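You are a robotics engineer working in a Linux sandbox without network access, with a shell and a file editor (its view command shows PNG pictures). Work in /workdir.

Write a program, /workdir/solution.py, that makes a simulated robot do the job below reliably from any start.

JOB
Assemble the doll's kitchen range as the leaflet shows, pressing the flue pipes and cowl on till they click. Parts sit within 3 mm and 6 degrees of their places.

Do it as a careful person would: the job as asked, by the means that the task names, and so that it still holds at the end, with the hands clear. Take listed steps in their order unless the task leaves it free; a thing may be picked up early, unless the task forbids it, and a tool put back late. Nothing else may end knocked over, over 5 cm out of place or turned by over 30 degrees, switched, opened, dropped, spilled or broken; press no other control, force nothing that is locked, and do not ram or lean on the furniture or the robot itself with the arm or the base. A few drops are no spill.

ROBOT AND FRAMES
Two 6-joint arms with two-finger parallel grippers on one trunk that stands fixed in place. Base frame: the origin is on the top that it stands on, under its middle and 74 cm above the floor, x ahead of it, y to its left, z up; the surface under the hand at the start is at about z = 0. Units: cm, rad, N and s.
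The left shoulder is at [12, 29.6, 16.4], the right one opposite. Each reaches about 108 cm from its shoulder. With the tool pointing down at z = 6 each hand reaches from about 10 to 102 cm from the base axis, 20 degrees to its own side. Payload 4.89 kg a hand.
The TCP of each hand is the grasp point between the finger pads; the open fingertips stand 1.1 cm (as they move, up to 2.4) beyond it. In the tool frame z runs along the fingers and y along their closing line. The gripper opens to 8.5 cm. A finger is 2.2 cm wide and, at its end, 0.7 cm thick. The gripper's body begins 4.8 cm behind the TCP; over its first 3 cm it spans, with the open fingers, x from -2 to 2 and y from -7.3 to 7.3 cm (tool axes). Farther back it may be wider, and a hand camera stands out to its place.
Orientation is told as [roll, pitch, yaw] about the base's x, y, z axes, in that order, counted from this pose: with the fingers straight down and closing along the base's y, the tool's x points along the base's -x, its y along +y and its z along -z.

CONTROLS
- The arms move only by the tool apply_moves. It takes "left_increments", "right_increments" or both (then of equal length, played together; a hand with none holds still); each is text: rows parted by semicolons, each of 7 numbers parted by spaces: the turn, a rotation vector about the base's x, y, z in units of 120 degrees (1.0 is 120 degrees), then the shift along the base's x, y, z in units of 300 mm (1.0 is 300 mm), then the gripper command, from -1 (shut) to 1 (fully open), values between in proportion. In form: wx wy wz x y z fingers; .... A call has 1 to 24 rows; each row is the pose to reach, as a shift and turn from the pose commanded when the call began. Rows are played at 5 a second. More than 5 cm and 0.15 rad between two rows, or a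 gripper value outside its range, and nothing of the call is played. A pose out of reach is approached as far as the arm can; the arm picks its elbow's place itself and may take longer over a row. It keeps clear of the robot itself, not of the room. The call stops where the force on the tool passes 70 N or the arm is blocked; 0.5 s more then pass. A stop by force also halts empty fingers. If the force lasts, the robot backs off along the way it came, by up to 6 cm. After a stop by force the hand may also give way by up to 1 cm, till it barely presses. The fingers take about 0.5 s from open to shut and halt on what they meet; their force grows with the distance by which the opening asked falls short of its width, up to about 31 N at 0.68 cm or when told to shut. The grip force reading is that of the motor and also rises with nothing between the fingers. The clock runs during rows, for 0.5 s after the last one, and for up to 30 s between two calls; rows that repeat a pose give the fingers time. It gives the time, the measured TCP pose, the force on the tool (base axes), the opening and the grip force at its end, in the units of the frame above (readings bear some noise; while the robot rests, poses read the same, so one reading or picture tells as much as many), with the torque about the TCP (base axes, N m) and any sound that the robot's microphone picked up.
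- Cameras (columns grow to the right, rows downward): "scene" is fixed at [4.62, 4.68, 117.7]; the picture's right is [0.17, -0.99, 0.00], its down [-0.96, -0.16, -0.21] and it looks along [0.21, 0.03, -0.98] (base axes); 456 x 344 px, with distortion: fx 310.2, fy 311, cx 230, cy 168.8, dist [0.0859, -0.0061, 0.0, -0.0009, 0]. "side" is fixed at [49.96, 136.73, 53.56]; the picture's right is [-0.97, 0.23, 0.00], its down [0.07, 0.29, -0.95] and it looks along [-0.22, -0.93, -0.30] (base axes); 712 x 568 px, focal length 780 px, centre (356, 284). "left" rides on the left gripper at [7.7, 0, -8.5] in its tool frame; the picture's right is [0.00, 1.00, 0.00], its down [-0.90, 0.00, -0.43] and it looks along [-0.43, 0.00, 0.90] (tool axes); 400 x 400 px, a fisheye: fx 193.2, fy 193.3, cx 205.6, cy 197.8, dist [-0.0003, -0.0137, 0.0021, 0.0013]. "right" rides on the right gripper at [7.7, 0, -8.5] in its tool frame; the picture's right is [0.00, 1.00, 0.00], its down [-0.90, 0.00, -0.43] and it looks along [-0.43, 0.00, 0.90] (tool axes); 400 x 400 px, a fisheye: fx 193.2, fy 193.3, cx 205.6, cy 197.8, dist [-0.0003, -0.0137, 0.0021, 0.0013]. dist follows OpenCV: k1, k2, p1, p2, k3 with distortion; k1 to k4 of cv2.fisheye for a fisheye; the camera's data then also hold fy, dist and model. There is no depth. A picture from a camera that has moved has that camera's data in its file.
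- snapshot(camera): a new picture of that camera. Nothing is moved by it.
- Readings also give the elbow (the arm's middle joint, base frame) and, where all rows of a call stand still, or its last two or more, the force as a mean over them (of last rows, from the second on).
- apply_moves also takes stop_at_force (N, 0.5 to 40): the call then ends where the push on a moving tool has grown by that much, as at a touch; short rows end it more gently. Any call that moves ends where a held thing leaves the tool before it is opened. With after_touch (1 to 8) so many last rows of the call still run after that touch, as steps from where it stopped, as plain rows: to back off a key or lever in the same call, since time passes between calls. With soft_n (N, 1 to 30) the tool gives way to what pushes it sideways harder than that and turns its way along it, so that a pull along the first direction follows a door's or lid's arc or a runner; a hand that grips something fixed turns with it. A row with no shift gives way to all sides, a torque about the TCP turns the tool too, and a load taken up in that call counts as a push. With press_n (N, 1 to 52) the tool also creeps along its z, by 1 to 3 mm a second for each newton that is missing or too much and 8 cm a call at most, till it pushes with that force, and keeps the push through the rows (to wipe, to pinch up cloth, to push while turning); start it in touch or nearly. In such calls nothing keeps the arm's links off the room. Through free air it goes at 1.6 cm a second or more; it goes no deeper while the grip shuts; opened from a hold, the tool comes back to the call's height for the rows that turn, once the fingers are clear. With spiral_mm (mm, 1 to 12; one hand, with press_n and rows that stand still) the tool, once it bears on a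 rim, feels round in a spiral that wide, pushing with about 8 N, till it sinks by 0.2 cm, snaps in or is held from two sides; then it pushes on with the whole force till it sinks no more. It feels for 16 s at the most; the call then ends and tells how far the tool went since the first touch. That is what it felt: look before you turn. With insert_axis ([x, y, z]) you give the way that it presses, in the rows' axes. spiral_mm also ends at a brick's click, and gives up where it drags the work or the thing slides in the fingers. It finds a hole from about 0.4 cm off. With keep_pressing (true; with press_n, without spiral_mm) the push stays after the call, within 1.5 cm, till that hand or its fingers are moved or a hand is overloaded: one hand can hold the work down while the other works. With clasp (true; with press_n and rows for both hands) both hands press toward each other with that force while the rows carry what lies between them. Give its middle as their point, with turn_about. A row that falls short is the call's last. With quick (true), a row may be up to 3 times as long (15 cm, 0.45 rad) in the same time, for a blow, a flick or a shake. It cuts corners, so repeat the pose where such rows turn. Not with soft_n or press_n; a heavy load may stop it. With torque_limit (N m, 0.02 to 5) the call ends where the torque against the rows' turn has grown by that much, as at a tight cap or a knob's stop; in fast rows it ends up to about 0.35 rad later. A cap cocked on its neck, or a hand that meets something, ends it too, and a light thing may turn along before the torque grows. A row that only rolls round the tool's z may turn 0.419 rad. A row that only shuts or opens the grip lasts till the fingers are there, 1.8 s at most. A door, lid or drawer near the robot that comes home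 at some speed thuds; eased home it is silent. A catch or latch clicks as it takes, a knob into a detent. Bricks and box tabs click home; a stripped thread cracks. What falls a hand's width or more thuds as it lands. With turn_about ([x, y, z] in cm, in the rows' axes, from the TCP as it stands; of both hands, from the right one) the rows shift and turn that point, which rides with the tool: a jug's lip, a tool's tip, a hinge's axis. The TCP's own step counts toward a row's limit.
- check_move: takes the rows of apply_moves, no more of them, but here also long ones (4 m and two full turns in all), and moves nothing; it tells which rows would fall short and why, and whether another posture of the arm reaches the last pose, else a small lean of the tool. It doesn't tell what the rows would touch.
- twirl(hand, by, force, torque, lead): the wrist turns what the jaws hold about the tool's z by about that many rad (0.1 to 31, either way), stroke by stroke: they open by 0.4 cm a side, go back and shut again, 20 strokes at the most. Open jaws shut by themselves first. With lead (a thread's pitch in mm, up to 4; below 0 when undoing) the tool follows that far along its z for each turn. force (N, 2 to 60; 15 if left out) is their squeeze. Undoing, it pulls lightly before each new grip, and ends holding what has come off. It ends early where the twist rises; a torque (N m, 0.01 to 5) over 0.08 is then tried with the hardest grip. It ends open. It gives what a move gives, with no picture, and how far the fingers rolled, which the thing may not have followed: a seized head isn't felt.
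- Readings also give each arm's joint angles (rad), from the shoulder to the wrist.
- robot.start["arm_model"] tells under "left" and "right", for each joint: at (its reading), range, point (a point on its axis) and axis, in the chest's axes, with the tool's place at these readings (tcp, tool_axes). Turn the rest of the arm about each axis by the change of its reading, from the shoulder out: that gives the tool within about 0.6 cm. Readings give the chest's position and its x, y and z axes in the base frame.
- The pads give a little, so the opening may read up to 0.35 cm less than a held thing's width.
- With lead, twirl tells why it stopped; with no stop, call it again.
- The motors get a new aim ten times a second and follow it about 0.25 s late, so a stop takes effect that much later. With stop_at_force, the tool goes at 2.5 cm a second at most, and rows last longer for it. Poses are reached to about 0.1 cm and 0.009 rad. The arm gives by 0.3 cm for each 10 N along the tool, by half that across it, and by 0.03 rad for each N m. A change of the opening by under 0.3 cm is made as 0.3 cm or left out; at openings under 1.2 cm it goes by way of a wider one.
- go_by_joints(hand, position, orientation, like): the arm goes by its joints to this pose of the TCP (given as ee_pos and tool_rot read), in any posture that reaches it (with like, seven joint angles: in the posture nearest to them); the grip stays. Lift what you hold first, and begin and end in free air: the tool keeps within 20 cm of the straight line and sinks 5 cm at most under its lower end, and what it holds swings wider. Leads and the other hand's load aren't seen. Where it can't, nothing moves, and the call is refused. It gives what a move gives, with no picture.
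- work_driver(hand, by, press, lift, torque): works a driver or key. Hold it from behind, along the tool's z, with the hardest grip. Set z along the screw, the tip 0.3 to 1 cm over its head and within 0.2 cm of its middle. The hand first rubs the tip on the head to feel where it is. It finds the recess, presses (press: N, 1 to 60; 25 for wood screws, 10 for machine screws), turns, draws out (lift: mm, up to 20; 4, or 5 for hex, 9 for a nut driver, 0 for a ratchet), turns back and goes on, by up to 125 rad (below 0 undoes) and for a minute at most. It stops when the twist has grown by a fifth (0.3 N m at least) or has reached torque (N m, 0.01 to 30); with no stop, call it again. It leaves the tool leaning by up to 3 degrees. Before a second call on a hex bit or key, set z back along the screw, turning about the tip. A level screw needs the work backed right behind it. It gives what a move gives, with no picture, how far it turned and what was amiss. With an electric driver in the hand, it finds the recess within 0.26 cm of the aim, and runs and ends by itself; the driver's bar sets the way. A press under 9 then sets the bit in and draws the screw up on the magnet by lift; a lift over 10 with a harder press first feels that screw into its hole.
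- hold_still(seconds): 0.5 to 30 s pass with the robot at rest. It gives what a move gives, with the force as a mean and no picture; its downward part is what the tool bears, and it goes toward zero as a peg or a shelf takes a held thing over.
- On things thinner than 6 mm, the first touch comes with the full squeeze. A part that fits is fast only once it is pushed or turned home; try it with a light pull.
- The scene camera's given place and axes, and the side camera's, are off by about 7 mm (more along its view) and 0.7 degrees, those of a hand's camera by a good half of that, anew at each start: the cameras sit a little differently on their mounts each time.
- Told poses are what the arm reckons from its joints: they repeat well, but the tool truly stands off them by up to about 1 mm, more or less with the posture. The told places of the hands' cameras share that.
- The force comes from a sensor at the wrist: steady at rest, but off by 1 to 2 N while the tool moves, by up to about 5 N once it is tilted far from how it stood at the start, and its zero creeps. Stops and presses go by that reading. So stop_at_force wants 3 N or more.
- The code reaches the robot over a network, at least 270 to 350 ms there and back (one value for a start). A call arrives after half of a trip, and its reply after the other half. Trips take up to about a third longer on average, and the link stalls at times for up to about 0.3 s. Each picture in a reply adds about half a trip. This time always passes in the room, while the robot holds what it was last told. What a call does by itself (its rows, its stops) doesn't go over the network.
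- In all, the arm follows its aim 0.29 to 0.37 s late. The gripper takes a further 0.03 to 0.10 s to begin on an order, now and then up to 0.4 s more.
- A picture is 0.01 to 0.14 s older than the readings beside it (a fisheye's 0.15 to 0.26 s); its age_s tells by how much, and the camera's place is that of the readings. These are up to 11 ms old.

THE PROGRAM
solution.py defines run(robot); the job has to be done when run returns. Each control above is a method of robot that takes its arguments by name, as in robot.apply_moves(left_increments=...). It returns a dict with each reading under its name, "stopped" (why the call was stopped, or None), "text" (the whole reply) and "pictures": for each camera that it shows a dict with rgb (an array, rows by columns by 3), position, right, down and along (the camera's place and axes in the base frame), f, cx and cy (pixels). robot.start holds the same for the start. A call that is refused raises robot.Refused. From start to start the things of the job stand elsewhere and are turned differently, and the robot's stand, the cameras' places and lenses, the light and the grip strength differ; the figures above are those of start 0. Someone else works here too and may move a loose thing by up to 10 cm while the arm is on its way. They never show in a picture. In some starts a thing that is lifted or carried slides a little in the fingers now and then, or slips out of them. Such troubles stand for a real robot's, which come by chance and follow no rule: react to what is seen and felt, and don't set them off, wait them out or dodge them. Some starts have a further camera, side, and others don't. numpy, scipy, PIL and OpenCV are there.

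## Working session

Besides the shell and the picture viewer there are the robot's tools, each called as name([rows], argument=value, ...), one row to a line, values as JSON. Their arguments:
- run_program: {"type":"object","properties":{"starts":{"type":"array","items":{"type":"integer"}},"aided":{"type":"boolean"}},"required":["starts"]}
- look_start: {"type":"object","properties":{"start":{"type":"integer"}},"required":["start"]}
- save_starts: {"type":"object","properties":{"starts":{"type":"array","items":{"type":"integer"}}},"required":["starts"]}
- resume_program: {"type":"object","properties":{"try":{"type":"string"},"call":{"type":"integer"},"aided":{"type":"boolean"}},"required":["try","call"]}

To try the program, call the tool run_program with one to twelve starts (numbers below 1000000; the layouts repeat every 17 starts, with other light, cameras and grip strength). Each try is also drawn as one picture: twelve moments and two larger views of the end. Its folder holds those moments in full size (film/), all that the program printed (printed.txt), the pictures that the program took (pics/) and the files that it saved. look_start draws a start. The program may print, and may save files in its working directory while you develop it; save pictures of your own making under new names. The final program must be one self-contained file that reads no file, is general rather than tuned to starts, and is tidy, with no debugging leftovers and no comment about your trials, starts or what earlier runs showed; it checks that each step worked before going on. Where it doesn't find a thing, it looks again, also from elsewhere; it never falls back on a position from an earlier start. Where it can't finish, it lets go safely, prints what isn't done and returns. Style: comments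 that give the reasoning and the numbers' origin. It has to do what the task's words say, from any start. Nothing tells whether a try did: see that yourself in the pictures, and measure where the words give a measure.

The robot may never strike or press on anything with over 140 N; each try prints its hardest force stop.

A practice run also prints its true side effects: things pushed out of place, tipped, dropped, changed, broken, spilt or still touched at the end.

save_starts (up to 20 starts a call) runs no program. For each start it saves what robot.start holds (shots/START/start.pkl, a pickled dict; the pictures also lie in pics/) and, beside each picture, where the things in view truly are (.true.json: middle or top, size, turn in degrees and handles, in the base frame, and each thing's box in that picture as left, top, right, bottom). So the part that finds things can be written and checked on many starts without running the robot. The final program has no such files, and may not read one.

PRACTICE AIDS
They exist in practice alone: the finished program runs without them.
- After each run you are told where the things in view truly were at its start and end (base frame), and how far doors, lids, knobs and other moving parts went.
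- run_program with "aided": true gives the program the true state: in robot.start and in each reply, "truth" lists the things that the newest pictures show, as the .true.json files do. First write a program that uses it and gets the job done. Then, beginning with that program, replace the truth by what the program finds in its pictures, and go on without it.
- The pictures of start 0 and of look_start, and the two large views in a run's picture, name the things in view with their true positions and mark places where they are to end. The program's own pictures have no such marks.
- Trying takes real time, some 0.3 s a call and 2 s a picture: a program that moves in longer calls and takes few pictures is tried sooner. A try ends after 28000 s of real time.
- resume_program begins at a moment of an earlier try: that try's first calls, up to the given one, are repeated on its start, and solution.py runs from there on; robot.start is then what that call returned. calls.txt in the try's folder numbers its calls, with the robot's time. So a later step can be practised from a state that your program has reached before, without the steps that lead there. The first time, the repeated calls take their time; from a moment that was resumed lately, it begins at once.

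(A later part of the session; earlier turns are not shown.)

```bash
cd /workdir && cat src/30_models.py src/55_world.py
```

```text
# --------------------------------------------------------------------------
# The kit and the workplace, as measured in the hand cameras' pictures.
# The range's frame: origin under the middle of its body on the board's top,
# x to its back, y to the left (the fire box's side), z up.
# --------------------------------------------------------------------------

BOARD_TOP = 0.9
PLINTH, FLOOR, LEDGE, WALL_TOP, HOB_TOP = 1.13, 2.8, 4.6, 8.4, 9.0  # heights in the range
FIRE_Y, OVEN_Y, INSIDE_X, GROOVE_X = 3.7, -2.4, 0.24, -2.42  # middles in the range
HOB_X, HOLE_X, HOLE_Y, FLUE_X = -0.04, -0.75, 4.12, 1.96  # the hob's middle, its holes and its pin
PIN = 0.9  # length of the pins that take the flue's parts
FORWARD = about(Y, -90)  # takes z to the range's front


def range_shape():
    tall = (FLOOR, WALL_TOP)
    solids = [Box((-6.2, 4.35), (-9.05, 9.05), (0, PLINTH), "slate"),
              Box((-2.8, 2.8), (-6.2, 6.2), (2.4, FLOOR), "green"),
              Box((-4.2, -2.8), (1.75, 5.7), (2.4, FLOOR), "green"),  # apron
              Box((-2.8, -2.02), (1.5, 5.9), (4.35, LEDGE), "green"),  # sill
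              Box((2.5, 2.8), (-6.2, 6.2), tall, "green")]
    solids += [Box((-2.8, 2.8), ys, tall, "green") for ys in ((-6.2, -5.9), (1.1, 1.5), (5.9, 6.2))]
    for ys in ((-5.9, -5.5), (0.7, 1.1), (1.5, 1.9), (5.5, 5.9)):  # lips of the grooves
        solids += [Box(xs, ys, tall, "green") for xs in ((-2.8, -2.62), (-2.2, -2.02))]
    solids += [Box((-2.02, 2.5), ys, (FLOOR, LEDGE), "black") for ys in ((1.5, 1.9), (5.5, 5.9))]
    rim = pose([INSIDE_X, OVEN_Y, FLOOR])
    for s in (-1, 1):
        solids += [Box((1.25 * s, 1.65 * s), (-2.57, 2.57), (0, 0.3), "black", rim),
                   Box((-1.25, 1.25), (2.17 * s, 2.57 * s), (0, 0.3), "black", rim)]
    return Shape(solids, step=0.2)


RANGE = range_shape()
BOARD = Shape([Box((-7.7, 24.3), (-39, 39), (-BOARD_TOP, 0), "board")], step=1.0)
# Two slotted holders and two pegs are fixed on the board.
SLOT_DEPTH = 1.2


def holder(x, y, length, slot):
    """Four walls round a slot that is 0.36 wide."""
    return Shape([Box(xs, ys, (0, SLOT_DEPTH), "wood", pose([x, y, 0], about(Z, a))) for a in (0, 180)
                  for xs, ys in (((0.18, 0.79), (-length / 2, length / 2)), ((-0.18, 0.18), (slot / 2, length / 2)))])


HOLDERS = {holder(4.78, 23, 5.62, 4.42): 4.42, holder(12.28, 25, 8.2, 7): 7}  # with their slots' lengths
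FIXTURES = [*HOLDERS, *(Shape([Cone((0, 0.85), (0.42, 0.42), "wood", pose([4.8, y, 0]))]) for y in (-22.5, -29.5))]
# The leaflet leans back by 36 degrees, with its foot up to 2.5 cm behind the board. This
# is the room that it may take, but for the gap at its foot, which a part can roll into.
LEAFLET = Shape([Box((behind, 20), (-32, 27), (up, 34), "paper", pose([24.3, 0, -BOARD_TOP], about(Y, 36)))
                 for behind, up in ((0, 5.5), (1.6, 0))], step=4)
# In the base frame: the walls, the shelf over the table's back, and the feet of the mast and the arms.
ROOM = Shape([Box((72, 90), (-80, 100), (0, 120), "wall"), Box((-60, 90), (-80, -61.5), (0, 120), "wall"),
              Box((45, 90), (-80, 100), (68, 120), "wall")], step=20)
MAST = Shape([Cone((0, 4.8), (5.3, 5.3), "robot"), Cone((4.8, 9), (4.6, 3.4), "robot"),
              Box((-7, 7), (-2.8, 2.8), (8.5, 12), "robot")], step=0.5)
FEET = [Shape([Cone((0, 3), (8.3, 8.3), "robot", pose([6, y, 0]))], step=0.5) for y in (-42, 42)]


# Where a pinch's middle may lie on the pad, from its end and from its middle line, and what that costs.
BITES = ((0.8, 0, 0), (0.55, 0, 0.3), (0.55, 0.5, 0.6), (0.55, -0.5, 0.6), (0.3, 0, 1), (0.35, 0.75, 1.3), (0.35, -0.75, 1.3))


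@dataclass(eq=False)
class Pinch:
    """Two opposite faces that the pads can take: their middle, the closing
    line and the width. Round or sloping faces let the pads climb off."""
    point: tuple
    axis: np.ndarray
    width: float
    room: float = 1.0  # how much wider the jaws open on their way to it
    cost: float = 0.0
    short: float = 0.0  # the fingers are in the way for so much of the way in


def spare(point, axis, width):
    """A pinch that only serves to get a fallen part out of where it is."""
    return Pinch(point, axis, width, cost=5, short=10)


@dataclass(eq=False)
class Part:
    name: str
    shape: Shape
    seat: tuple  # where the middle of its underside ends, in the range
    order: int  # in how many turns about its z it looks the same
    pinches: list
    travel: float  # the straight way in, from where it first comes close
    play: float  # how far it may be off to the side on that way
    wires: list = ()  # thin handles on a round body; only they tell how it is turned
    out: tuple = (0, 0, 1)  # the way in, reversed
    tipped: tuple = (0, 0)  # degrees and height at which it is let go, where no finger fits behind it
    clicks: bool = False
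    push: tuple = None  # where the shut fingertips are when they push it home
    top: float = 0  # its height in the middle, if the fingertips can rub it into place
    host: str = None  # the part that it is centred on, if not the range
    glossy: Shape = None  # the kettle as it looks on pale ground, which its rim mirrors

    def __post_init__(self):
        self.is_door = "door" in self.name
        self.lead = 1.5 if self.out[2] else 0.6  # the hand waits so far before the way in
        self.turns = [pose(rotation=about(Z, 360 * i / self.order)) for i in range(self.order)]
        self.plain = replace(self, order=ROUND, wires=(), glossy=None) if self.wires else self
        if self.wires:
            self.shape = Shape(self.shape.solids + self.wires, self.shape.holes)

    def figure(self, at):
        """What is measured once the turn is known. The pot's handles are too thin to show two edges."""
        return self.plain.shape if self.glossy is None else self.glossy if at[2, 3] < 5 else self.shape

    def let_go(self, pinch):
        """The pose in the range at which the fingers leave it."""
        degrees, height = self.tipped
        at = turned(np.eye(4), about(Y, -degrees), self.shape.low * X)
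        return shifted(at, np.add(self.seat, height * Z + pinch.short * np.array(self.out)))


ROUND = 24


def knob(at, scale):
    profile = [(0, 0.16), (0.43, 0.16), (0.43, 0.4), (0.9, 0.4), (1.03, 0.24)]
    return lathe(np.array(profile) * scale, "brass", pose(at, FORWARD))


def door(name, width, height, knob_y, seat):
    shape = Shape([Box((-0.15, 0.15), (-width / 2, width / 2), (0, height), "cream"),
                   *knob((-0.15, knob_y, height / 2), (0.95, 0.88))])
    pinches = [Pinch((-0.78, knob_y, height / 2), Y, 0.7, 1.2, 1.0, height - 1.3),  # face up: by its knob
               Pinch((0, 0.6 - width / 2, height / 2), Z, height),  # face down: by its ends, where the knob props it up
               Pinch((0, 1.7 - width / 2, height / 2), Z, height, 0.7, 1.0),
               Pinch((0, 0, height - 0.3), X, 0.3, 1.4),  # upright: by its faces
               Pinch((0, -0.9, height - 0.4), X, 0.3, 1.4, 0.3, 0.5),  # on its side: by its faces, nearer to the upper corner
               Pinch((0, 0.45 - width / 2, height - 0.45), X, 0.3, 1.4, 1.5, 1.5)]
    pinches += [spare((0, y * (width / 2 - 0.5), height / 2 + z * (height / 2 - 0.5)), X, 0.3)
                for y, z in ((1, 1), (1, 0), (1, -1), (0, -1), (-1, -1))]
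    return Part(name, shape, seat, 1, pinches, height, 0.06, push=(0, 0, height))


def pipe(name, length, paint, height, host):
    profile = [(0, 0.82), (0.52, 0.82), (0.52, 0.75), (length - 0.3, 0.75), (length - 0.3, 0.81), (length, 0.81)]
    shape = Shape(lathe(profile, paint) + pin(pose([0, 0, length])), [Cone((-0.003, 1), (0.55, 0.55), paint)])
    pinches = [Pinch((0, 0, z), Y, 1.5, 1.0, abs(z - 0.6 * length) / 3) for z in np.arange(length - 0.9, 0.8, -0.9)]
    return Part(name, shape, (FLUE_X, 0, height), ROUND, pinches, PIN, 0.12,
                clicks=True, push=(0, 0, length + PIN), host=host)


def pin(at):
    return lathe([(0, 0.5), (0.67, 0.5), (PIN, 0.37)], "silver", at)


def kit():
    bars = [Box((c - 0.2, c + 0.2), (-1.8, 1.8), (0, 0.3), "black", pose(rotation=about(Z, a)))
            for c in (-0.96, 0, 0.96) for a in (0, 90)]
    walls = [Box((1.8, 2.1), (-2.1, 2.1), (0, 1.3), "black", pose(rotation=about(Z, a))) for a in range(0, 360, 90)]
    tin = [Box((-1, 1), (-1.5, 1.5), (1.37, 1.87), "loaf"), Box((-0.64, 0.64), (-1.87, 1.87), (1.37, 1.87), "loaf"),
           Box((-1.15, 1.15), (-2.07, 2.07), (0, 1.37), "silver")]
    pan = Shape([Box((0.2, 4.9), (-1.5, 1.5), (0, 0.2), "black"), Box((-0.27, 0), (-1.7, 1.7), (0, 1.75), "cream"),
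                 *(Box(xs, (-1.5, 1.5), (0, 1.2), "black") for xs in ((0, 0.2), (4.9, 5.1))),
                 *(Box((0, 5.1), (1.5 * s, 1.7 * s), (0, 1.2), "black") for s in (-1, 1)),
                 *knob((-0.27, 0, 0.82), (1.32, 1.15))])
    hob = Shape([Box((-2.92, 2.92), (-6.62, 6.62), (0.47, 1.07), "black"), *pin(pose([FLUE_X - HOB_X, 0, 1.07])),
                 *(Box((-1.88, 2.44), (5.5 * s, 5.78 * s), (0, 0.47), "black") for s in (-1, 1))],
                [Cone((0.467, 1.073), (1.3, 1.3), "black", pose([HOLE_X - HOB_X, HOLE_Y * s, 0])) for s in (-1, 0, 1)])
    cowl = Shape(lathe([(0, 0.83), (1.2, 0.83), (1.2, 1.15), (1.38, 1.15), (2.08, 0.18)], "black"),
                 [Cone((-0.003, 1), (0.55, 0.55), "black")])
    pot = Shape(lathe([(0, 1.1), (0.4, 1.1), (0.4, 1.4), (0.6, 1.55), (2.6, 1.55)], "copper"),
                [Cone((0.71, 2.603), (1.35, 1.35), "lining"), Cone((0.7, 0.72), (1.35, 1.35), "copper")])
    handle = np.array([(-0.39, 1.55, 2.19), (-0.39, 1.88, 2.19), (0.39, 1.88, 2.19), (0.39, 1.55, 2.19)])
    cover = lathe([(0, 1.08), (0.4, 1.08), (0.4, 1.55), (0.62, 1.55), (0.72, 0.37), (1.23, 0.37),
                   (1.23, 0.6), (2.0, 0.6), (2.15, 0.42)], "silver")
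    lid = (lathe([(0, 1.2), (0.5, 1.2), (0.5, 1.55), (0.7, 1.55), (1.08, 0.3)], "copper")
           + lathe([(1.08, 0.3), (1.28, 0.3), (1.28, 0.49), (1.9, 0.49)], "black"))
    kettle, trimmed = (lathe([(0, 1.05), (0.35, 1.05), (0.35, 1.4 - less), (0.8, 1.6 - less), (1.8, 1.59 - less),
                              (2.42, 1.32 - less), (2.78, 0.2)], "blue") for less in (0, 0.09))
    spout = wire([(0, -1.55, 1.5), (0, -1.97, 1.84), (0, -2.2, 2.49)], 0.18, "blue")
    bow = wire([(0, 1.07 * np.cos(a), 2.53 + 1.5 * np.sin(a)) for a in np.linspace(0, np.pi, 9)], 0.14, "black")
    return [  # in the leaflet's order; within a step, the oven door and the pot go first, to have room for the fingers
        Part("grate", Shape(bars + walls), (INSIDE_X, FIRE_Y, LEDGE), 4,
             [Pinch((-1.95, 0, 1.0), X, 0.3, 1.0), Pinch((0, 0, 0.65), X, 4.2, 1.0, 2.0), spare((1.7, 0, 0.65), Z, 1.3)], 3.8, 0.1, top=0.3),
        Part("loaf tin", Shape(tin), (INSIDE_X, OVEN_Y, FLOOR), 2,
             [Pinch((0, 0, 1.15), X, 2.3), Pinch((0, 0, 0.9), Y, 4.14, 1.0, 1.0), spare((0, 1.2, 0.95), X, 2.3), spare((0, 0, 1), Z, 2)],
             6.0, 0.1, tipped=(20, 0.03), top=2.1),
        Part("coal", Shape(lathe([(0, 1.6), (0.88, 1.6), (1.44, 1.13), (1.68, 0.8)], "coal")),
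             (INSIDE_X, FIRE_Y, LEDGE + 0.3), ROUND, [Pinch((0, 0, 0.8), X, 3.17), spare((0.4, 0, 0.84), Z, 1.68)],
             3.0, 0.2, tipped=(25, 0.9), top=1.7),
        Part("ash pan", pan, (-2.8, FIRE_Y, FLOOR), 1,
             [Pinch((0, 0, 1.0), Y, 3.44, short=2.0), *(Pinch((x, 0, 0.9), Y, 3.44, 0.9, 0.5, 5.1) for x in (2.2, 3.8)),
              *(Pinch((2.5, y, 0.95), Y, 0.2, 1.1, 1.0, 5.1) for y in (-1.6, 1.6))],
             5.1, 0.1, out=(-1, 0, 0), push=(-2.7, 0, 0.45)),
        door("oven door", 6.87, 5.56, -2.32, (GROOVE_X, OVEN_Y, FLOOR)),
        door("fire door", 4.26, 3.78, -1.08, (GROOVE_X, FIRE_Y, LEDGE)),
        Part("hob", hob, (HOB_X, 0, WALL_TOP - 0.47), 1, [Pinch((0, 0, 0.85), X, 5.8), *(spare((0, y, 0.85), X, 5.8) for y in (-4, 4))], 0.5, 0.1),
        pipe("long pipe", 5.2, "black", HOB_TOP, "hob"),
        pipe("brass pipe", 2.8, "brass", HOB_TOP + 5.2, "long pipe"),
        Part("cowl", cowl, (FLUE_X, 0, HOB_TOP + 8), ROUND, [Pinch((0, 0, 1.28), Y, 2.28)], PIN, 0.12,
             clicks=True, push=(0, 0, 2.08), host="brass pipe"),
        Part("pot", pot, (HOLE_X, 0, HOB_TOP - 0.4), 2,
             [Pinch((0, 0, 1.9), about(Z, a) @ X, 3.1, 1.5 if abs(a) > 40 else 1.0, 0.3 * bool(a % 90)) for a in range(-60, 91, 30)],
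             0.5, 0.15, wire(handle, 0.06, "brass") + wire(handle * [1, -1, 1], 0.06, "brass"), host="hob"),
        Part("cover", Shape(cover), (HOLE_X, HOLE_Y, HOB_TOP - 0.4), ROUND,
             [Pinch((0, 0, 1.65), Y, 1.2), Pinch((0, 0, 0.5), Y, 3.1, 1.0, 2.0)], 0.5, 0.15, host="hob"),
        Part("kettle", Shape(kettle), (HOLE_X, -HOLE_Y, HOB_TOP - 0.4), 1,
             [*(Pinch((0, 0, 1.4), about(Z, a) @ X, 3.2, 1.0, abs(a) / 100) for a in (0, -30, 30)), Pinch((0, 0, 3.95), X, 0.4, 1.4, 2.5)],
             0.5, 0.15, spout + bow, host="hob", glossy=Shape(trimmed + spout + bow)),
        Part("lid", Shape(lid), (HOLE_X, 0, HOB_TOP + 1.7), ROUND,
             [Pinch((0, 0, 1.62), Y, 0.98), Pinch((0, 0, 0.6), Y, 3.1, 1.0, 2.0)], 0.5, 0.12, host="pot"),
    ]


# --------------------------------------------------------------------------
# What is known of where things are.
# --------------------------------------------------------------------------

@lru_cache(maxsize=None)
def hull_of(part):
    """A part's convex hull, about its middle of mass."""
    shape = part.shape
    cloud = np.random.default_rng(0).uniform(shape.low, shape.high, (20000, 3))
    return ConvexHull(shape.skin - cloud[shape.distance(cloud) < 0].mean(axis=0))


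def mass_height(part, rotations):
    """How high a part's middle of mass is above a flat top, for rotations (..., 3, 3)."""
    hull = hull_of(part)
    return (-rotations[..., 2, :] @ hull.points[hull.vertices].T).max(axis=-1)


@lru_cache(maxsize=None)
def rests(part):
    """The ways in which a part can lie on a flat top, as rotations, upright first.
    It lies steadily where no tilt of 12 degrees would lower its middle."""
    tilts = np.array([about(about(Z, a) @ X, 12) for a in range(0, 360, 3)])
    found = []
    for *down, depth in sorted(hull_of(part).equations, key=lambda face: (face[2] > -0.999, -face[3])):
        if any(np.dot(down, t[:3, :3] @ rest[2]) < -0.9 for rest in found for t in part.turns):
            continue
        if part.order == ROUND:
            down = (np.hypot(*down[:2]), 0, down[2])
        rest = swing(down, -Z)
        if mass_height(part, tilts @ rest).min() > -depth - 0.003:
            found.append(rest)
    return found


def tippings(part, rest):
    """Rotations from which a part that is let go falls back into a rest, with 15 degrees to spare."""
    for axis in (X, -X, Y, -Y):
        tipped = np.array([about(axis, a) @ rest for a in range(0, 95, 5)])
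        highest = np.argmax(np.diff(mass_height(part, tipped), append=0) < 0)
        if highest > 5:
            yield tipped[highest - 3]


def headings(part, rest):
    """A rest turned about the vertical, in steps that move the part's rim by about a centimetre."""
    span = 360 / part.order if abs(rest[2, 2]) > 0.99 else 360
    return [about(Z, a) @ rest for a in np.linspace(0, span, int(span * part.shape.radius / 55) + 1, endpoint=False)]


def difference(part, a, b):
    """Distance and angle between two poses of a part, but for the turns that make no difference to it."""
    distance = np.linalg.norm(apply(a, part.shape.centre) - apply(b, part.shape.centre))
    if part.order == ROUND:
        return distance, angle(a[:3, 2], b[:3, 2])
    return distance, min(gap(a @ spin, b)[1] for spin in part.turns)


class World:
    def __init__(self):
        self.board = None  # the range's pose at first; it gives the board, what is fixed on that, and the leaflet
        self.range = None  # its pose now: it stands loose, and a push can move it
        self.loose = {}  # the parts that lie about, with their poses
        self.fitted = {}  # the parts in the range, with their poses in it
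        self.awry = set()  # those of the loose parts that lean on something after a fall
        self.met = set()  # the names of the parts that have been seen so far

    def fixed(self):
        furniture = [(shape, np.eye(4)) for shape in (TABLE, ROOM, MAST, *FEET)]
        if self.range is None:
            return furniture
        return (furniture + [(shape, self.board) for shape in (BOARD, LEAFLET, *FIXTURES)] + [(RANGE, self.range)]
                + [(part.shape, self.range @ at) for part, at in self.fitted.items()])

    def things(self, *but):
        """Everything but the given shapes."""
        things = self.fixed() + [(part.shape, at) for part, at in self.loose.items()]
        return [thing for thing in things if thing[0] not in but]

    def place_range(self, at):
        """Takes a measured pose of the range, less the tilt and height that are the arm's own error."""
        level = swing(at[:3, 2], Z) @ at[:3, :3]
        x, y, _ = apply(at, RANGE.centre) - level @ RANGE.centre
        self.range = pose([x, y, BOARD_TOP], level)

    def holder_of(self, part, at):
        """The holder in which a part stands at a pose, if any."""
        foot = apply(inverse(self.board) @ at, part.shape.solids[0].at[:3, 3])
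        return next((holder for holder in HOLDERS if part.is_door and abs(at[2, 0]) < 0.2
                     and np.all(np.abs(foot - holder.centre)[:2] < (0.5, 2))), None)

    def propped_poses(self, part):
        """A door that lies flat can't be taken by its faces. It can when it stands on the plinth on the
        side that is far from its knob, leaning by the knob on a side wall, its top beyond the wall's end."""
        if not part.is_door:
            return []
        knob_head = np.array(part.pinches[0].point)
        lean = np.degrees(np.arctan2(0.85, part.shape.high[1] - knob_head[1]))
        rotation = about(X, -lean) @ np.column_stack([-Y, -Z, X])
        skin = part.shape.skin @ rotation.T
        at = pose([2.35 - knob_head[2], -6.2 - skin[:, 1].max(), PLINTH - skin[:, 2].min()], rotation)
        return [self.range @ pose(rotation=about(Z, a)) @ at for a in (0, 180)]

    def is_propped(self, part, at):
        return any(np.all(np.less(gap(at, propped), (1, 12))) for propped in self.propped_poses(part))

    def is_at_rest(self, part, at):
        """Whether a part lies flat or stands in a place of its own, rather than leaning on something."""
        skin = apply(at, part.shape.skin)
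        flat = any(angle((at @ spin)[2, :3], rest[2]) < 12 for rest in rests(part.plain) for spin in part.plain.turns)
        return (flat and (skin[:, 2] - self.ground(skin)).min() < 0.4 or self.holder_of(part, at) or self.is_propped(part, at)
                or np.all(np.less(difference(part.plain, at, self.range @ pose(part.seat)), (1, 20))))

    def way_out(self, part, at):
        """Up, and for a propped door also away from the range's corner."""
        corner = np.sign(apply(inverse(self.range) @ at, part.shape.centre)) * (0.5, 0.5, 0)
        return unit(Z + self.is_propped(part, at) * self.range[:3, :3] @ corner)

    def ground(self, points):
        """Height of the table, the board, the plinth or the fitted hob under each point."""
        heights = np.zeros(len(points))
        if self.range is None:
            return heights
        tops = [(BOARD, self.board), (RANGE, self.range)] + [(p.shape, self.range @ at) for p, at in self.fitted.items() if p.name == "hob"]
        for shape, at in tops:
            box = shape.solids[0]
            local = apply(inverse(at @ box.at), points)
            heights[np.all(np.abs(local[:, :2]) < box.half[:2], axis=1) & (local[:, 2] > -4.5)] = (at @ box.at)[2, 3] + box.half[2]
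        return heights

    def laid(self, shape, rotation, point):
        """The pose of a shape that is let down at a point until it touches."""
        at = pose(point - rotation @ shape.centre, rotation)
        skin = apply(at, shape.skin)
        return shifted(at, Z * (self.ground(skin * (1, 1, 0) + point[2] * Z) - skin[:, 2]).max())

    def tilts(self, shape, point, step):
        """A part that lies across the edge of the board or plinth may lean away from it."""
        ring = np.array([about(Z, a) @ X for a in range(0, 360, 10)])
        heights = self.ground(point + shape.radius * ring)
        if not 0.5 < np.ptp(heights) < 3:
            return [np.eye(3)]
        return [about(cross(heights @ ring, Z), a) for a in range(0, 52, step)]

    def leanings(self, shape, rotation, point):
        """The tilts at which it lies lowest there, as poses."""
        poses = [self.laid(shape, tilt @ rotation, point) for tilt in self.tilts(shape, point, 2)]
        heights = np.array([apply(at, shape.centre)[2] for at in poses])
        return [poses[i] for i in np.flatnonzero(heights == ndimage.minimum_filter1d(heights, 9))]
```

```bash
cd /workdir && cat src/67_fallen.py; cat dev/log.py dev/sub.py dev/off.py; cat /tmp/h4.py
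```

```text
# --------------------------------------------------------------------------
# A part that has fallen may lean on anything, or stick in the range. Its pose
# is sought among all, as the one that explains what the known things don't.
# --------------------------------------------------------------------------

# What else a part may be seen against. The leaflet's drawings have any tone.
BACKDROPS = {**TONES, "wood": ((-0.4, 0.45, 0.05), (0.25, 0.15, 0.03)), "paper": ((0, 0, 0), (0.35, 0.08, 0.03))}
PALE = ("table", "board", "paper", "cream", "silver")  # any of these can look like any other
SUPPORTED = 0.43  # a little under the support of a part that looks just like its backdrop


def likeness(tone, paint):
    """Upright faces and the range's inside get about two thirds of the light, or far less."""
    mean, spread = BACKDROPS[paint]
    return density(tone, mean, spread) + density(tone, np.add(mean, (-0.45, 0, 0)), np.hypot(spread, (0.45, 0.04, 0.012)))


@lru_cache(maxsize=None)
def aspects(shape):
    """A shape as it is seen from 300 directions: these, and for each one
    100 points that are spread evenly over its picture, their paints and its area."""
    heights, bearings = spread(1, 2 / 300), 2.4 * np.arange(300)
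    directions = np.column_stack([np.sqrt(1 - heights ** 2) * f(bearings) for f in (np.cos, np.sin)] + [heights])
    cell = shape.radius / 20
    cells = cell * np.array(list(itertools.product(range(-21, 22), repeat=2)))
    points, paints, areas = [], [], []
    for direction in directions:
        rays = unit(cells @ swing(Z, direction)[:, :2].T - 20 * direction)
        depths, members = shape.cast(shape.centre + 20 * direction, rays)
        hits = np.flatnonzero(np.isfinite(depths))
        chosen = hits[np.linspace(0, len(hits) - 1, 100).astype(int)]
        points.append(20 * direction + depths[chosen, None] * rays[chosen])
        paints.append([PAINTS.index(paint) for paint in shape.paints[members[chosen]]])
        areas.append(len(hits) * cell ** 2)
    return directions, np.array(points), np.array(paints), np.array(areas)


class Evidence:
    """What some pictures say of a part: for each pixel and paint, from -1 where
    the pixel is like what is known to be there to 1 where it is like the paint."""

    def __init__(self, part, pictures, world):
        self.part, self.shape, self.things = part.plain, part.plain.shape, world.things(part.shape)
        self.pictures, self.layers = pictures, []
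        for picture in pictures:
            tone, (depths, paints) = tones(picture, world)[0], backdrop(picture, self.things)
            known = 0.01 + sum(cv2.dilate(np.uint8(paints == name), np.ones((3, 3))) * likeness(tone, name)
                               for name in BACKDROPS if np.any(paints == name))
            votes = np.zeros((400, 400, len(PAINTS)), np.float32)
            for paint in set(self.shape.paints):
                own = likeness(tone, paint) + 0.6 * known * (paint in PALE) * np.isin(paints, PALE)
                votes[..., PAINTS.index(paint)] = np.isin(paints, list(BACKDROPS)) * (own - known) / (own + known)
            self.layers.append((depths, votes))

    def weigh(self, middles, rotations):
        """For many poses, the votes of the pixels that the part would be seen in, and their number."""
        directions, points, paints, areas = aspects(self.shape)
        total, count = 0, 0
        for picture, (depths, votes) in zip(self.pictures, self.layers):
            toward = picture.eye - middles
            aspect = (np.einsum("nji,nj->ni", rotations, toward) @ directions.T).argmax(axis=1)
            placed = points[aspect] @ rotations.transpose(0, 2, 1) + middles[:, None]
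            column, row = np.moveaxis(np.clip(picture.pixels(placed).round().astype(int), 0, 399), -1, 0)
            seen = np.linalg.norm(placed - picture.eye, axis=-1) < depths[row, column] + 0.2
            pixels = areas[aspect] * picture.focal[0] ** 2 / (toward ** 2).sum(axis=1)
            total = total + pixels * (seen * votes[row, column, paints[aspect]]).mean(axis=1)
            count = count + pixels * seen.mean(axis=1)
        return total, count

    def support(self, at):
        """From 0 where the part's paints aren't seen at a pose to 1; a half where it would look like its backdrop."""
        total, count = self.weigh(apply(at, self.shape.centre)[None], at[None, :3, :3])
        return float(total[0] + count[0]) / (2 * count[0] + 20)

    def merit(self, at, found):
        """How much a pose explains by paints and edges. A part has to touch something, and can't be in it."""
        touches = -0.35 < room(self.things, self.shape, at, 0.5) < 0.25
        return found * (2 * self.support(at) - 1) * (1 if touches else 0.7)

    def climb(self, point, height):
        """The likeliest poses over about a point, up to a height. Of many random ones the
        better are kept, and each is moved by ever smaller random steps where that helps it."""
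        random = np.random.default_rng(0)

        def jumped(middles, rotations, shift, degrees):
            spins = Rotation.from_rotvec(random.normal(0, np.radians(degrees), middles.shape)).as_matrix()
            return middles + random.normal(0, shift, middles.shape), spins @ rotations

        middles, rotations = jumped(point * (1, 1, 0) + np.linspace(Z, height * Z, 8000), np.eye(3), (2.5, 2.5, 0), 120)
        scores = self.weigh(middles, rotations)[0]
        for size, kept in zip(np.geomspace(1, 0.08, 18), np.geomspace(300, 30, 18).astype(int)):
            best = np.argsort(-scores)[:kept]
            steps = np.tile([0] + [size] * 5 + [size / 2] * 4, kept)[:, None]
            middles, rotations = jumped(middles[best].repeat(10, axis=0), rotations[best].repeat(10, axis=0), 0.6 * steps, 25 * steps)
            scores = self.weigh(middles, rotations)[0]
            best = 10 * np.arange(kept) + scores.reshape(kept, 10).argmax(axis=1)
            middles, rotations, scores = middles[best], rotations[best], scores[best]
        return [pose(middles[i] - rotations[i] @ self.shape.centre, rotations[i]) for i in np.argsort(-scores)]

    def hunt(self, point, height):
        """The merit, the share of the outline that is found and the pose, for the best of eight that differ."""
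        guesses = []
        for guess in self.climb(point, height):
            if len(guesses) < 8 and all(np.any(np.greater(difference(self.part, guess, other), (0.6, 20))) for other in guesses):
                guesses.append(guess)
        fits = [fit(self.shape, guess, leeway(0.3, 8), self.pictures, self.things, (8, 6, 4, 3, 2, 2)) for guess in guesses]
        return max(((self.merit(at, found), found, at) for at, found in fits), key=lambda result: result[0])

# ---- development only
import pickle,time,re,traceback
_S=dict(job=None,shots=[],truth={},t=0)
def _f(v):
    if isinstance(v,(bool,np.bool_,str)) or v is None: return str(v)
    if isinstance(v,np.ndarray) and v.shape==(6,): return '[%.2f %.2f %.2f|%.1f %.1f %.1f]'%(*v[:3],*np.degrees(v[3:]))
    if isinstance(v,(tuple,list,np.ndarray)): return '('+' '.join(_f(x) for x in v)+')'
    return '%.2f'%v if isinstance(v,(float,np.floating)) else str(v)
def note(*a): print('%4d p%d c%d'%(_S['t'],len(_S['shots'])-1,_S.get('calls',0)),' '.join(_f(v) for v in a),flush=True,file=_L)
_L=open('log.txt','w'); _T=open('trace.txt','w')
def trace(m): print(_S['t'],_f(m),file=_T,flush=True)
class _Robot:
    def __init__(s,r): s.r=r; s.start=r.start; s.Refused=r.Refused
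    def apply_moves(s,**k):
        r=s.r.apply_moves(**k); _S['t']=r['time']; _S['calls']=_S.get('calls',0)+1
        l=[l for l in r['text'].split('\n') if re.search('sound|click|heard|thud',l)]
        if l: note('SOUND',l)
        if 'out of reach' in r['text']: note('SHORT',[l for l in r['text'].split('\n') if 'out of reach' in l])
        if r['stopped'] and 'force on the tool changed' not in r['stopped']: note('STOP',r['stopped'])
        return r
    def check_move(s,**k):
        r=s.r.check_move(**k); _S['calls']=_S.get('calls',0)+1
        if 'fall short' in r['text']: note('CANNOT',r['text'][:200].replace('\n',' '))
        return r
    def snapshot(s,camera):
        r=s.r.snapshot(camera=camera); _S['last']=r; _S['calls']=_S.get('calls',0)+1
        for t in r.get('truth') or []: _S['truth'][t['name']]=t
        return r
_P=open('shots.pkl','wb')
_init=Picture.__init__
def _picture(self,arm):
    _init(self,arm); j=_S['job']; w=j.world; d=dict(_S['last']['pictures'][arm.name]); d['png']=cv2.imencode('.png',d.pop('rgb'))[1]
    d.update(tag=traceback.extract_stack()[-2].name+'<'+'<'.join(f.name for f in traceback.extract_stack()[-3:-6:-1]),hand=arm.name,tool=arm.tool,width=arm.width,truth=dict(_S['truth']),mount=arm.mount,range=w.range,board=w.board,other=(arm.other.tool,arm.other.width,arm.other.load and (arm.other.load[0].name,arm.other.load[1])),
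             loose={p.name:a for p,a in w.loose.items()},fitted={p.name:a for p,a in w.fitted.items()},load=arm.load and (arm.load[0].name,arm.load[1]))
    _S['shots'].append(d); pickle.dump(d,_P); _P.flush()
    N={'grate':'fire grate','coal':'glowing coal heap','fire door':'fire door panel','oven door':'oven door panel','hob':'hob plate','cover':'hotplate cover','pot':'stew pot','lid':'stew pot lid','kettle':'tiny kettle','long pipe':'long flue pipe','brass pipe':'brass flue pipe','cowl':'flue cowl'}
    now={t['name']:t for t in _S['last'].get('truth') or []}
    if arm.load and N.get(arm.load[0].name,arm.load[0].name) in now:
        p=arm.load[0]; t=now[N.get(p.name,p.name)]; at=arm.tool@arm.load[1]
        note('   TRUTH held',np.array(t['centre'])-apply(at,p.shape.centre),'tool',(np.array(t['centre'])-apply(at,p.shape.centre))@arm.tool[:3,:3],'tilt',t['tilt'],int(round(angle(at[:3,2],Z))))
    if 'check' in d['tag'] and w.fitted and 'check' in _S['shots'][-2]['tag']:
        p=list(w.fitted)[-1]; t=now.get(N.get(p.name,p.name))
        if t: note('   TRUTH seat',np.array(t['centre'])-apply(w.range,np.add(p.seat,p.shape.centre)),'yaw',t['yaw'],'tilt',t['tilt'])
Picture.__init__=_picture
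_jinit=Job.__init__
def _job(self,robot): _jinit(self,robot); _S['job']=self
Job.__init__=_job
_run=run
# forced drops for practice: DROPS={start: (first, later)} chances
_S.update(drop=None,count={},rng=None,chance=None)
_way=Scout.way_to
def _way_to(self,arm,target):
    rows=_way(self,arm,target); caller=[f.name for f in traceback.extract_stack()[-4:-1]]
    if rows and arm.load and _S['chance'] and 'clear_hand' not in caller:
        n=_S['count'].get(arm.load[0].name,0); _S['count'][arm.load[0].name]=n+1
        if _S['rng'].uniform()<_S['chance'][n>0]: _S['drop']=(arm,int(len(rows)*_S['rng'].uniform(.02,1)**.7))
    return rows
Scout.way_to=_way_to
_moves=_Robot.apply_moves
def _dropping(s,**k):
    if not _S['drop']: return _moves(s,**k)
    arm,n=_S['drop']; key=arm.name+'_increments'; rows=[r.split() for r in k[key].split(';')]
    if n>=len(rows): _S['drop']=(arm,n-len(rows)); return _moves(s,**k)
    _S['drop']=None; rows=(rows+rows[-1:]*2)[:min(24,n+3)]
    for r in rows[-3:]: r[6]='%.3f'%min(1,2*(arm.width+1.3)/WIDE-1)
    r=s.r.apply_moves(**{key:'; '.join(' '.join(x) for x in rows)})
    r=dict(s.r.apply_moves(**{key:'0 0 0 0 0 0 -1; 0 0 0 0 0 0 -1'})); note('FORCED DROP',arm.load[0].name,np.array(r[arm.name+'_ee_pos'])); r['stopped']='the held thing left the tool'; return r
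_Robot.apply_moves=_dropping
def _quick(robot,names):
    job=Job(robot); job.get_bearings(); note('found',[p.name for p in job.parts if p not in job.world.loose])
    for p in job.parts:
        if names and p.name not in names or p.host and p.host not in [q.name for q in job.world.fitted]: continue
        t=_S['t']
        try: job.fit_part(p); note('DONE',p.name,_S['t']-t)
        except Exception as e:
            note('FAILED',p.name,repr(e) if isinstance(e,Trouble) else traceback.format_exc()); print('FAILED',p.name,repr(e)[:100])
            if job.arms[0].load: break
    job.withdraw()
def run(robot):
    import os
    n=int(os.getcwd().split('start')[1].split('_')[0]) if 'start' in os.getcwd() else -1
    _S['chance']=DROPS.get(n); _S['rng']=np.random.default_rng(n)
    try: _quick(_Robot(robot),SUBSETS[n]) if n in SUBSETS else _run(_Robot(robot))
    except Exception: print(traceback.format_exc()[-600:]); note(traceback.format_exc())
    finally: note('end; cpu',time.process_time())
_A=('grate','loaf tin','coal','ash pan','oven door','fire door'); _B=('hob','long pipe','brass pipe','cowl','pot','cover','kettle','lid')
SUBSETS={n:_A if n%2==0 else _B for n in range(200,300)}
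DROPS={n:(1,.15) for n in range(200,300)}
# offline helpers: rebuild Picture objects from saved shots
import pickle,glob,time,sys,os
DEBUG=False
def trace(*a): pass
def note(*a):
    if DEBUG: print(*a)
for f in sorted(glob.glob('/workdir/src/*.py')): exec(compile(open(f).read(),f,'exec'))
from vw import load,sheet
from lay import SH
np.set_printoptions(suppress=True,linewidth=220,precision=3)
RUNS=[d[14:] for d in sorted(glob.glob('/workdir/runs/00[89]_*'))]
NAME={'fire grate':'grate','glowing coal heap':'coal','loaf tin':'loaf tin','ash pan':'ash pan','fire door panel':'fire door','oven door panel':'oven door','hob plate':'hob','hotplate cover':'cover','stew pot':'pot','stew pot lid':'lid','tiny kettle':'kettle','long flue pipe':'long pipe','brass flue pipe':'brass pipe','flue cowl':'cowl'}
class Fake:
    def __init__(s): s.start=pickle.load(open('/workdir/shots/0/start.pkl','rb'))
    def snapshot(s,camera): return dict(pictures={camera:s.d})
def arms():
    r=Fake(); L,R=Arm(r,'left'),Arm(r,'right'); L.other,R.other=R,L; return dict(left=L,right=R)
def pic(A,d):
    a=A[d['hand']]; a.robot.d=d; a.tool=d['tool']; a.width=d['width']; a.other.tool=a.other.parked; p=Picture(a); p.d=d; return p
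def pics(run,A,tags):
    return [pic(A,d) for d in load(run) if d['tag'].split(':')[0] in tags]
def draw(p,shape,at,things=(),size=300,gam=.7,pad=10,box=None):
    P,st,strong=p.outline(shape,at,list(things)); uv=p.pixels(P); al=p.pixels(apply(at,shape.skin))
    lo,hi=(al.min(0)-pad,al.max(0)+pad) if box is None else np.array(box,float); c=(lo+hi)/2; z=size/(hi-lo).max()
    M=np.array([[z,0,size/2-z*c[0]],[0,z,size/2-z*c[1]]])
    im=cv2.warpAffine((255*(p.d['rgb']/255.)**gam).astype(np.uint8),M,(size,size),flags=cv2.INTER_CUBIC)
    for q,s in zip(uv@M[:,:2].T+M[:,2],strong): cv2.circle(im,(int(q[0]*4),int(q[1]*4)),3,(255,0,0) if s else (255,255,0),-1,cv2.LINE_AA,2)
    return im
K=kit(); PARTS={p.name:p for p in K}; TRUE={v:k for k,v in NAME.items()}
def shot(run,i,A=None,cache={}):
    if run not in cache: cache[run]=load(run)
    d=cache[run][i]; A=A or arms()
    if 'rgb' not in d: d['rgb']=cv2.imdecode(d['png'],1)
    A[d['hand']].mount=d['mount']; p=pic(A,d); W=World(); W.range=d['range']; W.board=d.get('board',W.range)
    W.loose={PARTS[n]:a for n,a in d['loose'].items()}; W.fitted={PARTS[n]:a for n,a in d['fitted'].items()}
    p.W=W; p.load=d['load'] and (PARTS[d['load'][0]],d['tool']@d['load'][1]); return p
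exec(open('dev/off.py').read())
DEBUG=True
CASES=[('022_start110','coal',(50.4,-2.3,2.0),(46,47,83)),('022_start111','coal',(50.7,10.6,1.7),(74,75,112)),('022_start114','loaf tin',(15.4,9.7,1.2),(78,50,35)),('022_start108','oven door',None,(69,70)),('020_start80','grate',None,(29,30))]
for run,name,pt,idx in CASES:
    D=load(run); A=arms(); ps=[shot(run,i,A,{run:D}) for i in idx]; W=ps[0].W; part=PARTS[name]; W.loose.pop(part,None); W.fitted.pop(part,None)
    if pt:
        S=[shot(run,i,A,{run:D}) for i in range(len(D)-14,len(D))]
        identify([part],S,W); print('identify',part in W.loose and (apply(W.loose[part],part.shape.centre),W.loose[part][:3,2]))
    if part not in W.loose: W.loose[part]=W.range@pose(part.seat) if pt is None else pose(pt)
    j=Job.__new__(Job); j.world=W; j.arms=list(A.values())
    for a in j.arms: a.aim=a.parked; a.joints=np.array(a.PARKED[a.name])
    t=time.time(); s,at=j.make_out_fallen(part,ps); print(run,s,apply(at,part.shape.centre),at[:3,2],part in W.awry,time.time()-t); W.loose[part]=at
    for k in range(4):
        t=time.time(); m=plan_move(part,W,j.arms)
        if m is None: print('  NONE',next(shoves(part,W,j.arms),(0,0,None))[2],time.time()-t); break
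        g=m.grasp; print('  move',m.arm.name,g.pinch.point,g.pinch.axis,g.cost,angle((m.start@g.tool)[:3,2],-Z),angle((m.end@g.tool)[:3,2],-Z),m.final,m.end[:3,2],time.time()-t)
        W.awry.discard(part); W.loose[part]=W.range@m.end
        if m.final: break
```

```bash
cd /workdir && cat dev/t_rests.py dev/t_plan.py dev/slips.py; cat src/50_space.py
```

```text
# routes from every rest, in free space
exec(open('dev/off.py').read())
for i,p in enumerate(K):
  if sys.argv[1:] and p.name not in sys.argv[1:]: continue
  for rest in rests(p.plain):
    A=arms(); W=World(); W.range=pose([25.2,2,.9]); W.fitted={q:pose(q.seat) for q in K[:i]}
    for a in A.values(): a.aim=a.parked
    W.loose={p:W.laid(p.shape,about(Z,37)@rest,np.array([37.,-9,2]))}; order=list(A.values()); s=''; t=time.process_time()
    for _ in range(5):
        m=plan_move(p,W,order)
        if m is None: s+='!!NONE'; break
        g=m.grasp; s+='%s%d/%d/%d c%.1f%s'%(m.arm.name[0].upper(),[x is g.pinch for x in p.pinches].index(True),angle((m.start@g.tool)[:3,2],-Z),angle((m.end@g.tool)[:3,2],-Z),g.cost,'' if m.final else ' >> ')
        W.loose[p]=e=W.range@m.end
        if not m.final and not W.is_propped(p,e):
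            best=None
            for r in rests(p.plain):
                for sp in p.turns:
                    dn=(e@sp)[:3,:3]@-r[2]; a=angle(dn,-Z); ax=cross(dn,-Z)
                    h=mass_height(p.plain,np.array([about(ax if a>.1 else X,a*k/10)@e[:3,:3] for k in range(11)]))
                    if np.all(np.diff(h)<.01) and (best is None or a<best[0]): best=a,swing(dn,-Z)@e[:3,:3]
            if best is None: s+='??'; break
            if best[0]>2: s+='(falls %d) '%best[0]
            W.loose[p]=W.laid(p.shape,best[1],apply(e,p.shape.centre))
        if m.final: break
    print(p.name,'down',(-rest[2]).round(2),s,'%ds'%(time.process_time()-t),flush=True)
exec(open('dev/off.py').read())
cal=pickle.load(open('dev/cal.pkl','rb')); K=kit()
only=[a for a in sys.argv[1:] if not a.isdigit()]; nums=[a for a in sys.argv[1:] if a.isdigit()]
for run in [r for r in RUNS if r[9:] in nums or not nums]:
    A=arms(); W=World(); W.board=W.range=cal[run,'at']; L=pickle.load(open(f'dev/loose/loose{run[9:]}.pkl','rb')); W.loose={p:L[p.name] for p in K}
    for a in A.values(): a.aim=a.parked; a.joints=np.array(a.PARKED[a.name])
    order=[A['left'],A['right']]; o=[]
    for p in K:
        t=time.process_time(); s=p.name[:6]+':'
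        while not only or p.name in only:
            m=plan_move(p,W,order)
            if m is None:
                sh=next(shoves(p,W,order),None)
                if sh is None or s.count('SHOVE')>2: s+='!!NONE'; break
                s+='SHOVE%s %d '%(sh[2][:2].round(1),angle(sh[1][:3,2],-Z)); W.loose[p]=W.laid(p.shape,W.loose[p][:3,:3],apply(W.loose[p],p.shape.centre)+sh[2]*.9); continue
            order=[m.arm,m.arm.other]; g=m.grasp
            s+='%s%d/%d/%d c%.1f%s'%(m.arm.name[0].upper(),[x is g.pinch for x in p.pinches].index(True),angle((m.start@g.tool)[:3,2],-Z),angle((m.end@g.tool)[:3,2],-Z),g.cost,'' if m.final else ' >> ')
            W.loose[p]=W.range@m.end
            if m.final: break
        dt=time.process_time()-t
        if not only or p.name in only: o.append(s+(' (%ds)'%dt if dt>5 else ''))
        del W.loose[p]; W.fitted[p]=pose(p.seat)
    print('L%d'%(int(run[9:][0:][len('start'):] if run[9:].startswith('start') else run[9:])%17),' | '.join(o),flush=True)
exec(open('dev/off.py').read())
import re
for r in sorted(sum((glob.glob('/workdir/runs/%03d_start*'%int(n)) for n in sys.argv[1:]),[])):
    L=[re.match(r' *(\d+) p(-?\d+) c(\d+) +(.*)',l) for l in open(r+'/log.txt')]; L=[m.groups() for m in L if m]; S=None; n=0
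    for i,(t,p,c,x) in enumerate(L):
        k=re.match(r'move ([a-z ]+?) (left|right) (\w+)',x)
        if k: cur=k.group(1); fin=k.group(3)
        if x.startswith('shut'): ts,cs=int(t),int(c); n+=1
        if x.startswith('STOP') and 'held thing' in x:
            S=S or load(r[14:]); p=int(p); a=S[p]['truth'].get(TRUE[cur]); b=next((d['truth'].get(TRUE[cur]) for d in S[p+1:p+4] if d['truth'].get(TRUE[cur])!=a),None)
            print(r[14:],'grip#%d'%n,cur,fin,'p%d'%p,'+%ds +%dcalls'%(int(t)-ts,int(c)-cs),x[16:22],a['centre'],'->',b and (b['centre'],b['tilt']),'range y',round(S[p]['range'][1,3]))
# --------------------------------------------------------------------------
# Free space. An obstacle is a shape with its pose in the base frame.
# --------------------------------------------------------------------------

TABLE = Shape([Box((-10, 74), (-60, 75), (-5, 0), "table")], step=20)
CRUISE = 5.3  # above the tallest loose part, wherever someone may have put it
OPEN = 1.5  # the arm lags and cuts corners, so it needs this much room on long ways
AT_EASE = np.array([0.1, 1.7, 1.8, np.pi / 2])  # the four middle joints of an arm that is drawn in and points down


def distances(obstacles, points, reach):
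    """Distance from points (n, 3) to the nearest obstacle, as far as a reach."""
    result = np.full(len(points), float(reach))
    for shape, at in obstacles:
        local = (points - at[:3, 3]) @ at[:3, :3]
        near = np.all((local > shape.low - reach) & (local < shape.high + reach), axis=1)
        if near.any():
            result[near] = np.minimum(result[near], shape.distance(local[near]))
    return result


def ball_clearance(obstacles, balls):
    """Least gap to the obstacles, for balls (..., n, 4)."""
    flat = balls.reshape(-1, 4)
    return (distances(obstacles, flat[:, :3], 8) - flat[:, 3]).reshape(balls.shape[:-1]).min(axis=-1)


def gaps(obstacles, shape, at, reach):
    """A shape's gaps to the obstacles within a reach. Solids first meet with an
    edge of one of them, so the edges of each are tried against the other."""
    skin, centre = apply(at, shape.skin), apply(at, shape.centre)
    for other, place in obstacles:
        local = apply(inverse(place), centre)
        if np.linalg.norm(local - np.clip(local, other.low, other.high)) < shape.radius + reach:
            yield distances([(other, place)], skin, reach).min()
            yield distances([(shape, at)], apply(place, other.skin), reach).min()


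def room(obstacles, shape, at, reach):
    return min(gaps(obstacles, shape, at, reach), default=reach)


def is_clear(obstacles, shape, at, margin):
    return all(each >= margin for each in gaps(obstacles, shape, at, margin + 0.01))


def can_stand(arm, tool, opening, obstacles):
    """Whether the arm reaches a pose, a centimetre clear of the robot and with its links clear of the room."""
    if arm.kinematics.solve(tool) is None:
        return False
    balls = arm.balls(tool, opening)
    return arm.self_clearance(balls) > 1 and ball_clearance(obstacles, balls[6:39]) > OPEN


def clearances(arm, poses, obstacles):
    """For each pose, the room that is left above CRUISE, beyond OPEN and to the robot itself."""
    own = np.array([arm.balls(p, arm.width) for p in poses])
    balls = own
    if arm.load:
        part, held = arm.load
        points = apply(held, part.shape.skin[::max(1, len(part.shape.skin) // 40)])
        load = np.column_stack([points, np.full(len(points), 0.3)])
        balls = np.concatenate([own, [moved_balls(p, load) for p in poses]], axis=1)
    return np.column_stack([(balls[:, 39:, 2] - balls[:, 39:, 3]).min(axis=1) - CRUISE,
                            ball_clearance(obstacles, balls[:, 6:]) - OPEN, arm.self_clearance(own)])


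def exits(arm, tool, obstacles):
    """Poses in the open that the hand and its load reach from a pose on a straight line, the
    steepest first. Their room may not shrink on it, and has to grow after a slot's depth."""
    shapes = [(hand_shape(round(arm.width, 1)), np.eye(4))] + ([(arm.load[0].plain.shape, arm.load[1])] if arm.load else [])

    def tightest(at):
        return min(room(obstacles, shape, at @ held, 0.8) for shape, held in shapes)

    def follow(way):
        lost = 0
        for distance in (0.4, 0.8, 1.3, *range(2, 15)):
            at = shifted(tool, distance * way)
            here = tightest(at)
            if arm.kinematics.solve(at, 0) is None or here < min(0.5, first + 0.15 * max(0, distance - 1.5)) - 0.06:
                return []
            *spare, own = clearances(arm, [at], obstacles)[0]
            lost += 0.8 - here + 0.1 * max(0, 2 - own) + 0.02
            if min(spare) >= 0:
                return [(lost, at)]
        return []

    if clearances(arm, [tool], obstacles)[0, :2].min() > -0.1:
        yield tool
    first = tightest(tool)
    for slant in (0, 30, 60, 90):
        found = [end for bearing in range(0, 360, 45 if slant else 360) for end in follow(about(Z, bearing) @ about(Y, slant) @ Z)]
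        yield from (at for _, at in sorted(found, key=lambda end: end[0]))


def leg(arm, a, b):
    """Closely spaced poses from a to b: straight if only the height differs, else by the joints."""
    qa, qb = arm.kinematics.solve(a, -0.1), arm.kinematics.solve(b, -0.1)
    if qa is None or qb is None:
        return None
    distance, degrees = gap(a, b)
    if degrees < 0.1 and np.linalg.norm(a[:2, 3] - b[:2, 3]) < 0.01:
        return [a] + straight(a, b, 0.7)
    count = int(max(distance / 0.7, np.abs(qb - qa).max() / 0.03, abs(qb[0] - qa[0]) / 0.015)) + 2
    return [a] + [arm.kinematics.forward(q) for q in np.linspace(qa, qb, count)[1:-1]] + [b]


def rows_along(poses):
    """Rows within the limits of apply_moves, shorter towards both ends of a leg."""
    rows, last = [], poses[0]
    for here, following in zip(poses[1:], poses[2:]):
        to_end = min(gap(here, end)[0] + gap(here, end)[1] / 6 for end in (poses[0], poses[-1]))
        distance, degrees = gap(last, following)
        if distance > min(4.4, 1.8 + 0.7 * to_end) or degrees > 8.2:
            rows.append(here)
            last = here
    return rows + [poses[-1]]


def detours(kinematics, start, end, is_free):
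    """Stops on the way between two poses. Trees of random steps grow from both until
    they see each other. They tend to where there is most room."""
    random, ends = np.random.default_rng(0), [kinematics.solve(p, -0.1) for p in (start, end)]
    trees = [[(q, [p])] for q, p in zip(ends, (start, end)) if q is not None]
    for side in (0, 1) * 200 if len(trees) == 2 else ():
        aim = ends[side] + random.uniform() ** 3 * (ends[1 - side] - ends[side])
        aim[1:5] += random.uniform() * (AT_EASE - aim[1:5])
        aim += random.normal(0, 0.3, 6)
        q, way = min(trees[side], key=lambda node: np.linalg.norm(node[0] - aim))
        stop = kinematics.forward(q + random.uniform(0.2, 1) * (aim - q))
        q = kinematics.solve(stop)
        if q is not None and stop[2, 2] < -0.3 and is_free(way[-1], stop):
            trees[side].append((q, way + [stop]))
            rest = min(trees[1 - side], key=lambda node: np.linalg.norm(node[0] - q))[1]
            if is_free(stop, rest[-1]):
                stops = (way + [stop] + rest[::-1])[::1 - 2 * side]
                for i in range(len(stops) - 2, 0, -1):
                    if is_free(stops[i - 1], stops[i + 1]):
                        del stops[i]
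                yield stops


def open_ways(arm, start, end, obstacles):
    """Rows from one pose in the open to another: over the lowest height that is free, else by a detour.
    They stay in the open, and a centimetre from the controller's limit unless the ends are nearer."""
    least = np.min([*clearances(arm, [start, end], obstacles), (0, 0, 1)], axis=0) - 0.2

    def is_free(a, b):
        poses = leg(arm, a, b)
        return poses is not None and all(
            all(arm.kinematics.solve(p, 0) is not None for p in some) and np.all(clearances(arm, some, obstacles) > least)
            for some in (poses[-2::-8], poses[1::2]))

    heights = min(start[2, 3], end[2, 3]) + np.array([0, 3, 6, 10, 14, 19])
    arches = ([start, *(shifted(p, Z * (height - p[2, 3])) for p in (start, end) if height > p[2, 3] + 0.01), end] for height in heights)
    for stops in itertools.chain((stops for stops in arches if all(map(is_free, stops, stops[1:]))),
                                 detours(arm.kinematics, start, end, is_free)):
        yield [row for a, b in zip(stops, stops[1:]) for row in rows_along(leg(arm, a, b))] + [end]


def ways_to(arm, target, obstacles):
    """Rows from the open, where the hand is, to a pose that may lie in a tight place."""
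    for gate in itertools.islice(exits(arm, target, obstacles), 4):
        for rows in itertools.islice(open_ways(arm, arm.aim, gate, obstacles), 4):
            yield rows if gate is target else rows + straight(gate, target, 1.0) + [target]


def viewpoints(arm, point, distance, toward, obstacles):
    """Poses from which the hand's camera sees a point, unhidden and above the
    fingers in its picture. Those from the given direction and near the hand come first."""
    options = []
    hiding = [thing for thing in obstacles if distances([thing], point[None], 2)[0] > 1.5]
    slants = [np.eye(3)] + [about(Z, a) @ about(Y, b) for b in (15, 30, 45) for a in range(0, 360, 45)]
    for slant, roll, farther in itertools.product(slants, range(0, 360, 30), (0, 5, 12)):
        axes = swing(Z, toward) @ slant @ about(Z, roll) @ DOWN
        eye = point - (distance + farther) * axes[:, 2]
        tool = pose(eye - axes @ arm.mount[:3, 3], axes)
        joints = arm.kinematics.solve(tool, 0.1) if axes[2, 2] < -0.45 else None
        if joints is not None:
            cost = angle(-axes[:, 2], toward) / 10 + farther / 3 + 0.5 * np.abs(joints - arm.joints).sum()
            options.append((cost, eye, tool))
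    for _, eye, tool in sorted(options, key=lambda option: option[0]):
        if not can_stand(arm, tool, WIDE, obstacles):
            continue
        balls = arm.balls(tool, arm.width)
        sight = beads(point + 2.5 * unit(eye - point), eye, 16, 0.7)
        if (arm.self_clearance(balls) > 1.5 and ball_clearance(obstacles, balls[39:]) > OPEN and ball_clearance(hiding, sight) > 0
                and ball_gaps(sight, np.vstack([balls[:28], arm.other.parked_balls, POLE[3:]])) > 0.5):
            yield tool
```

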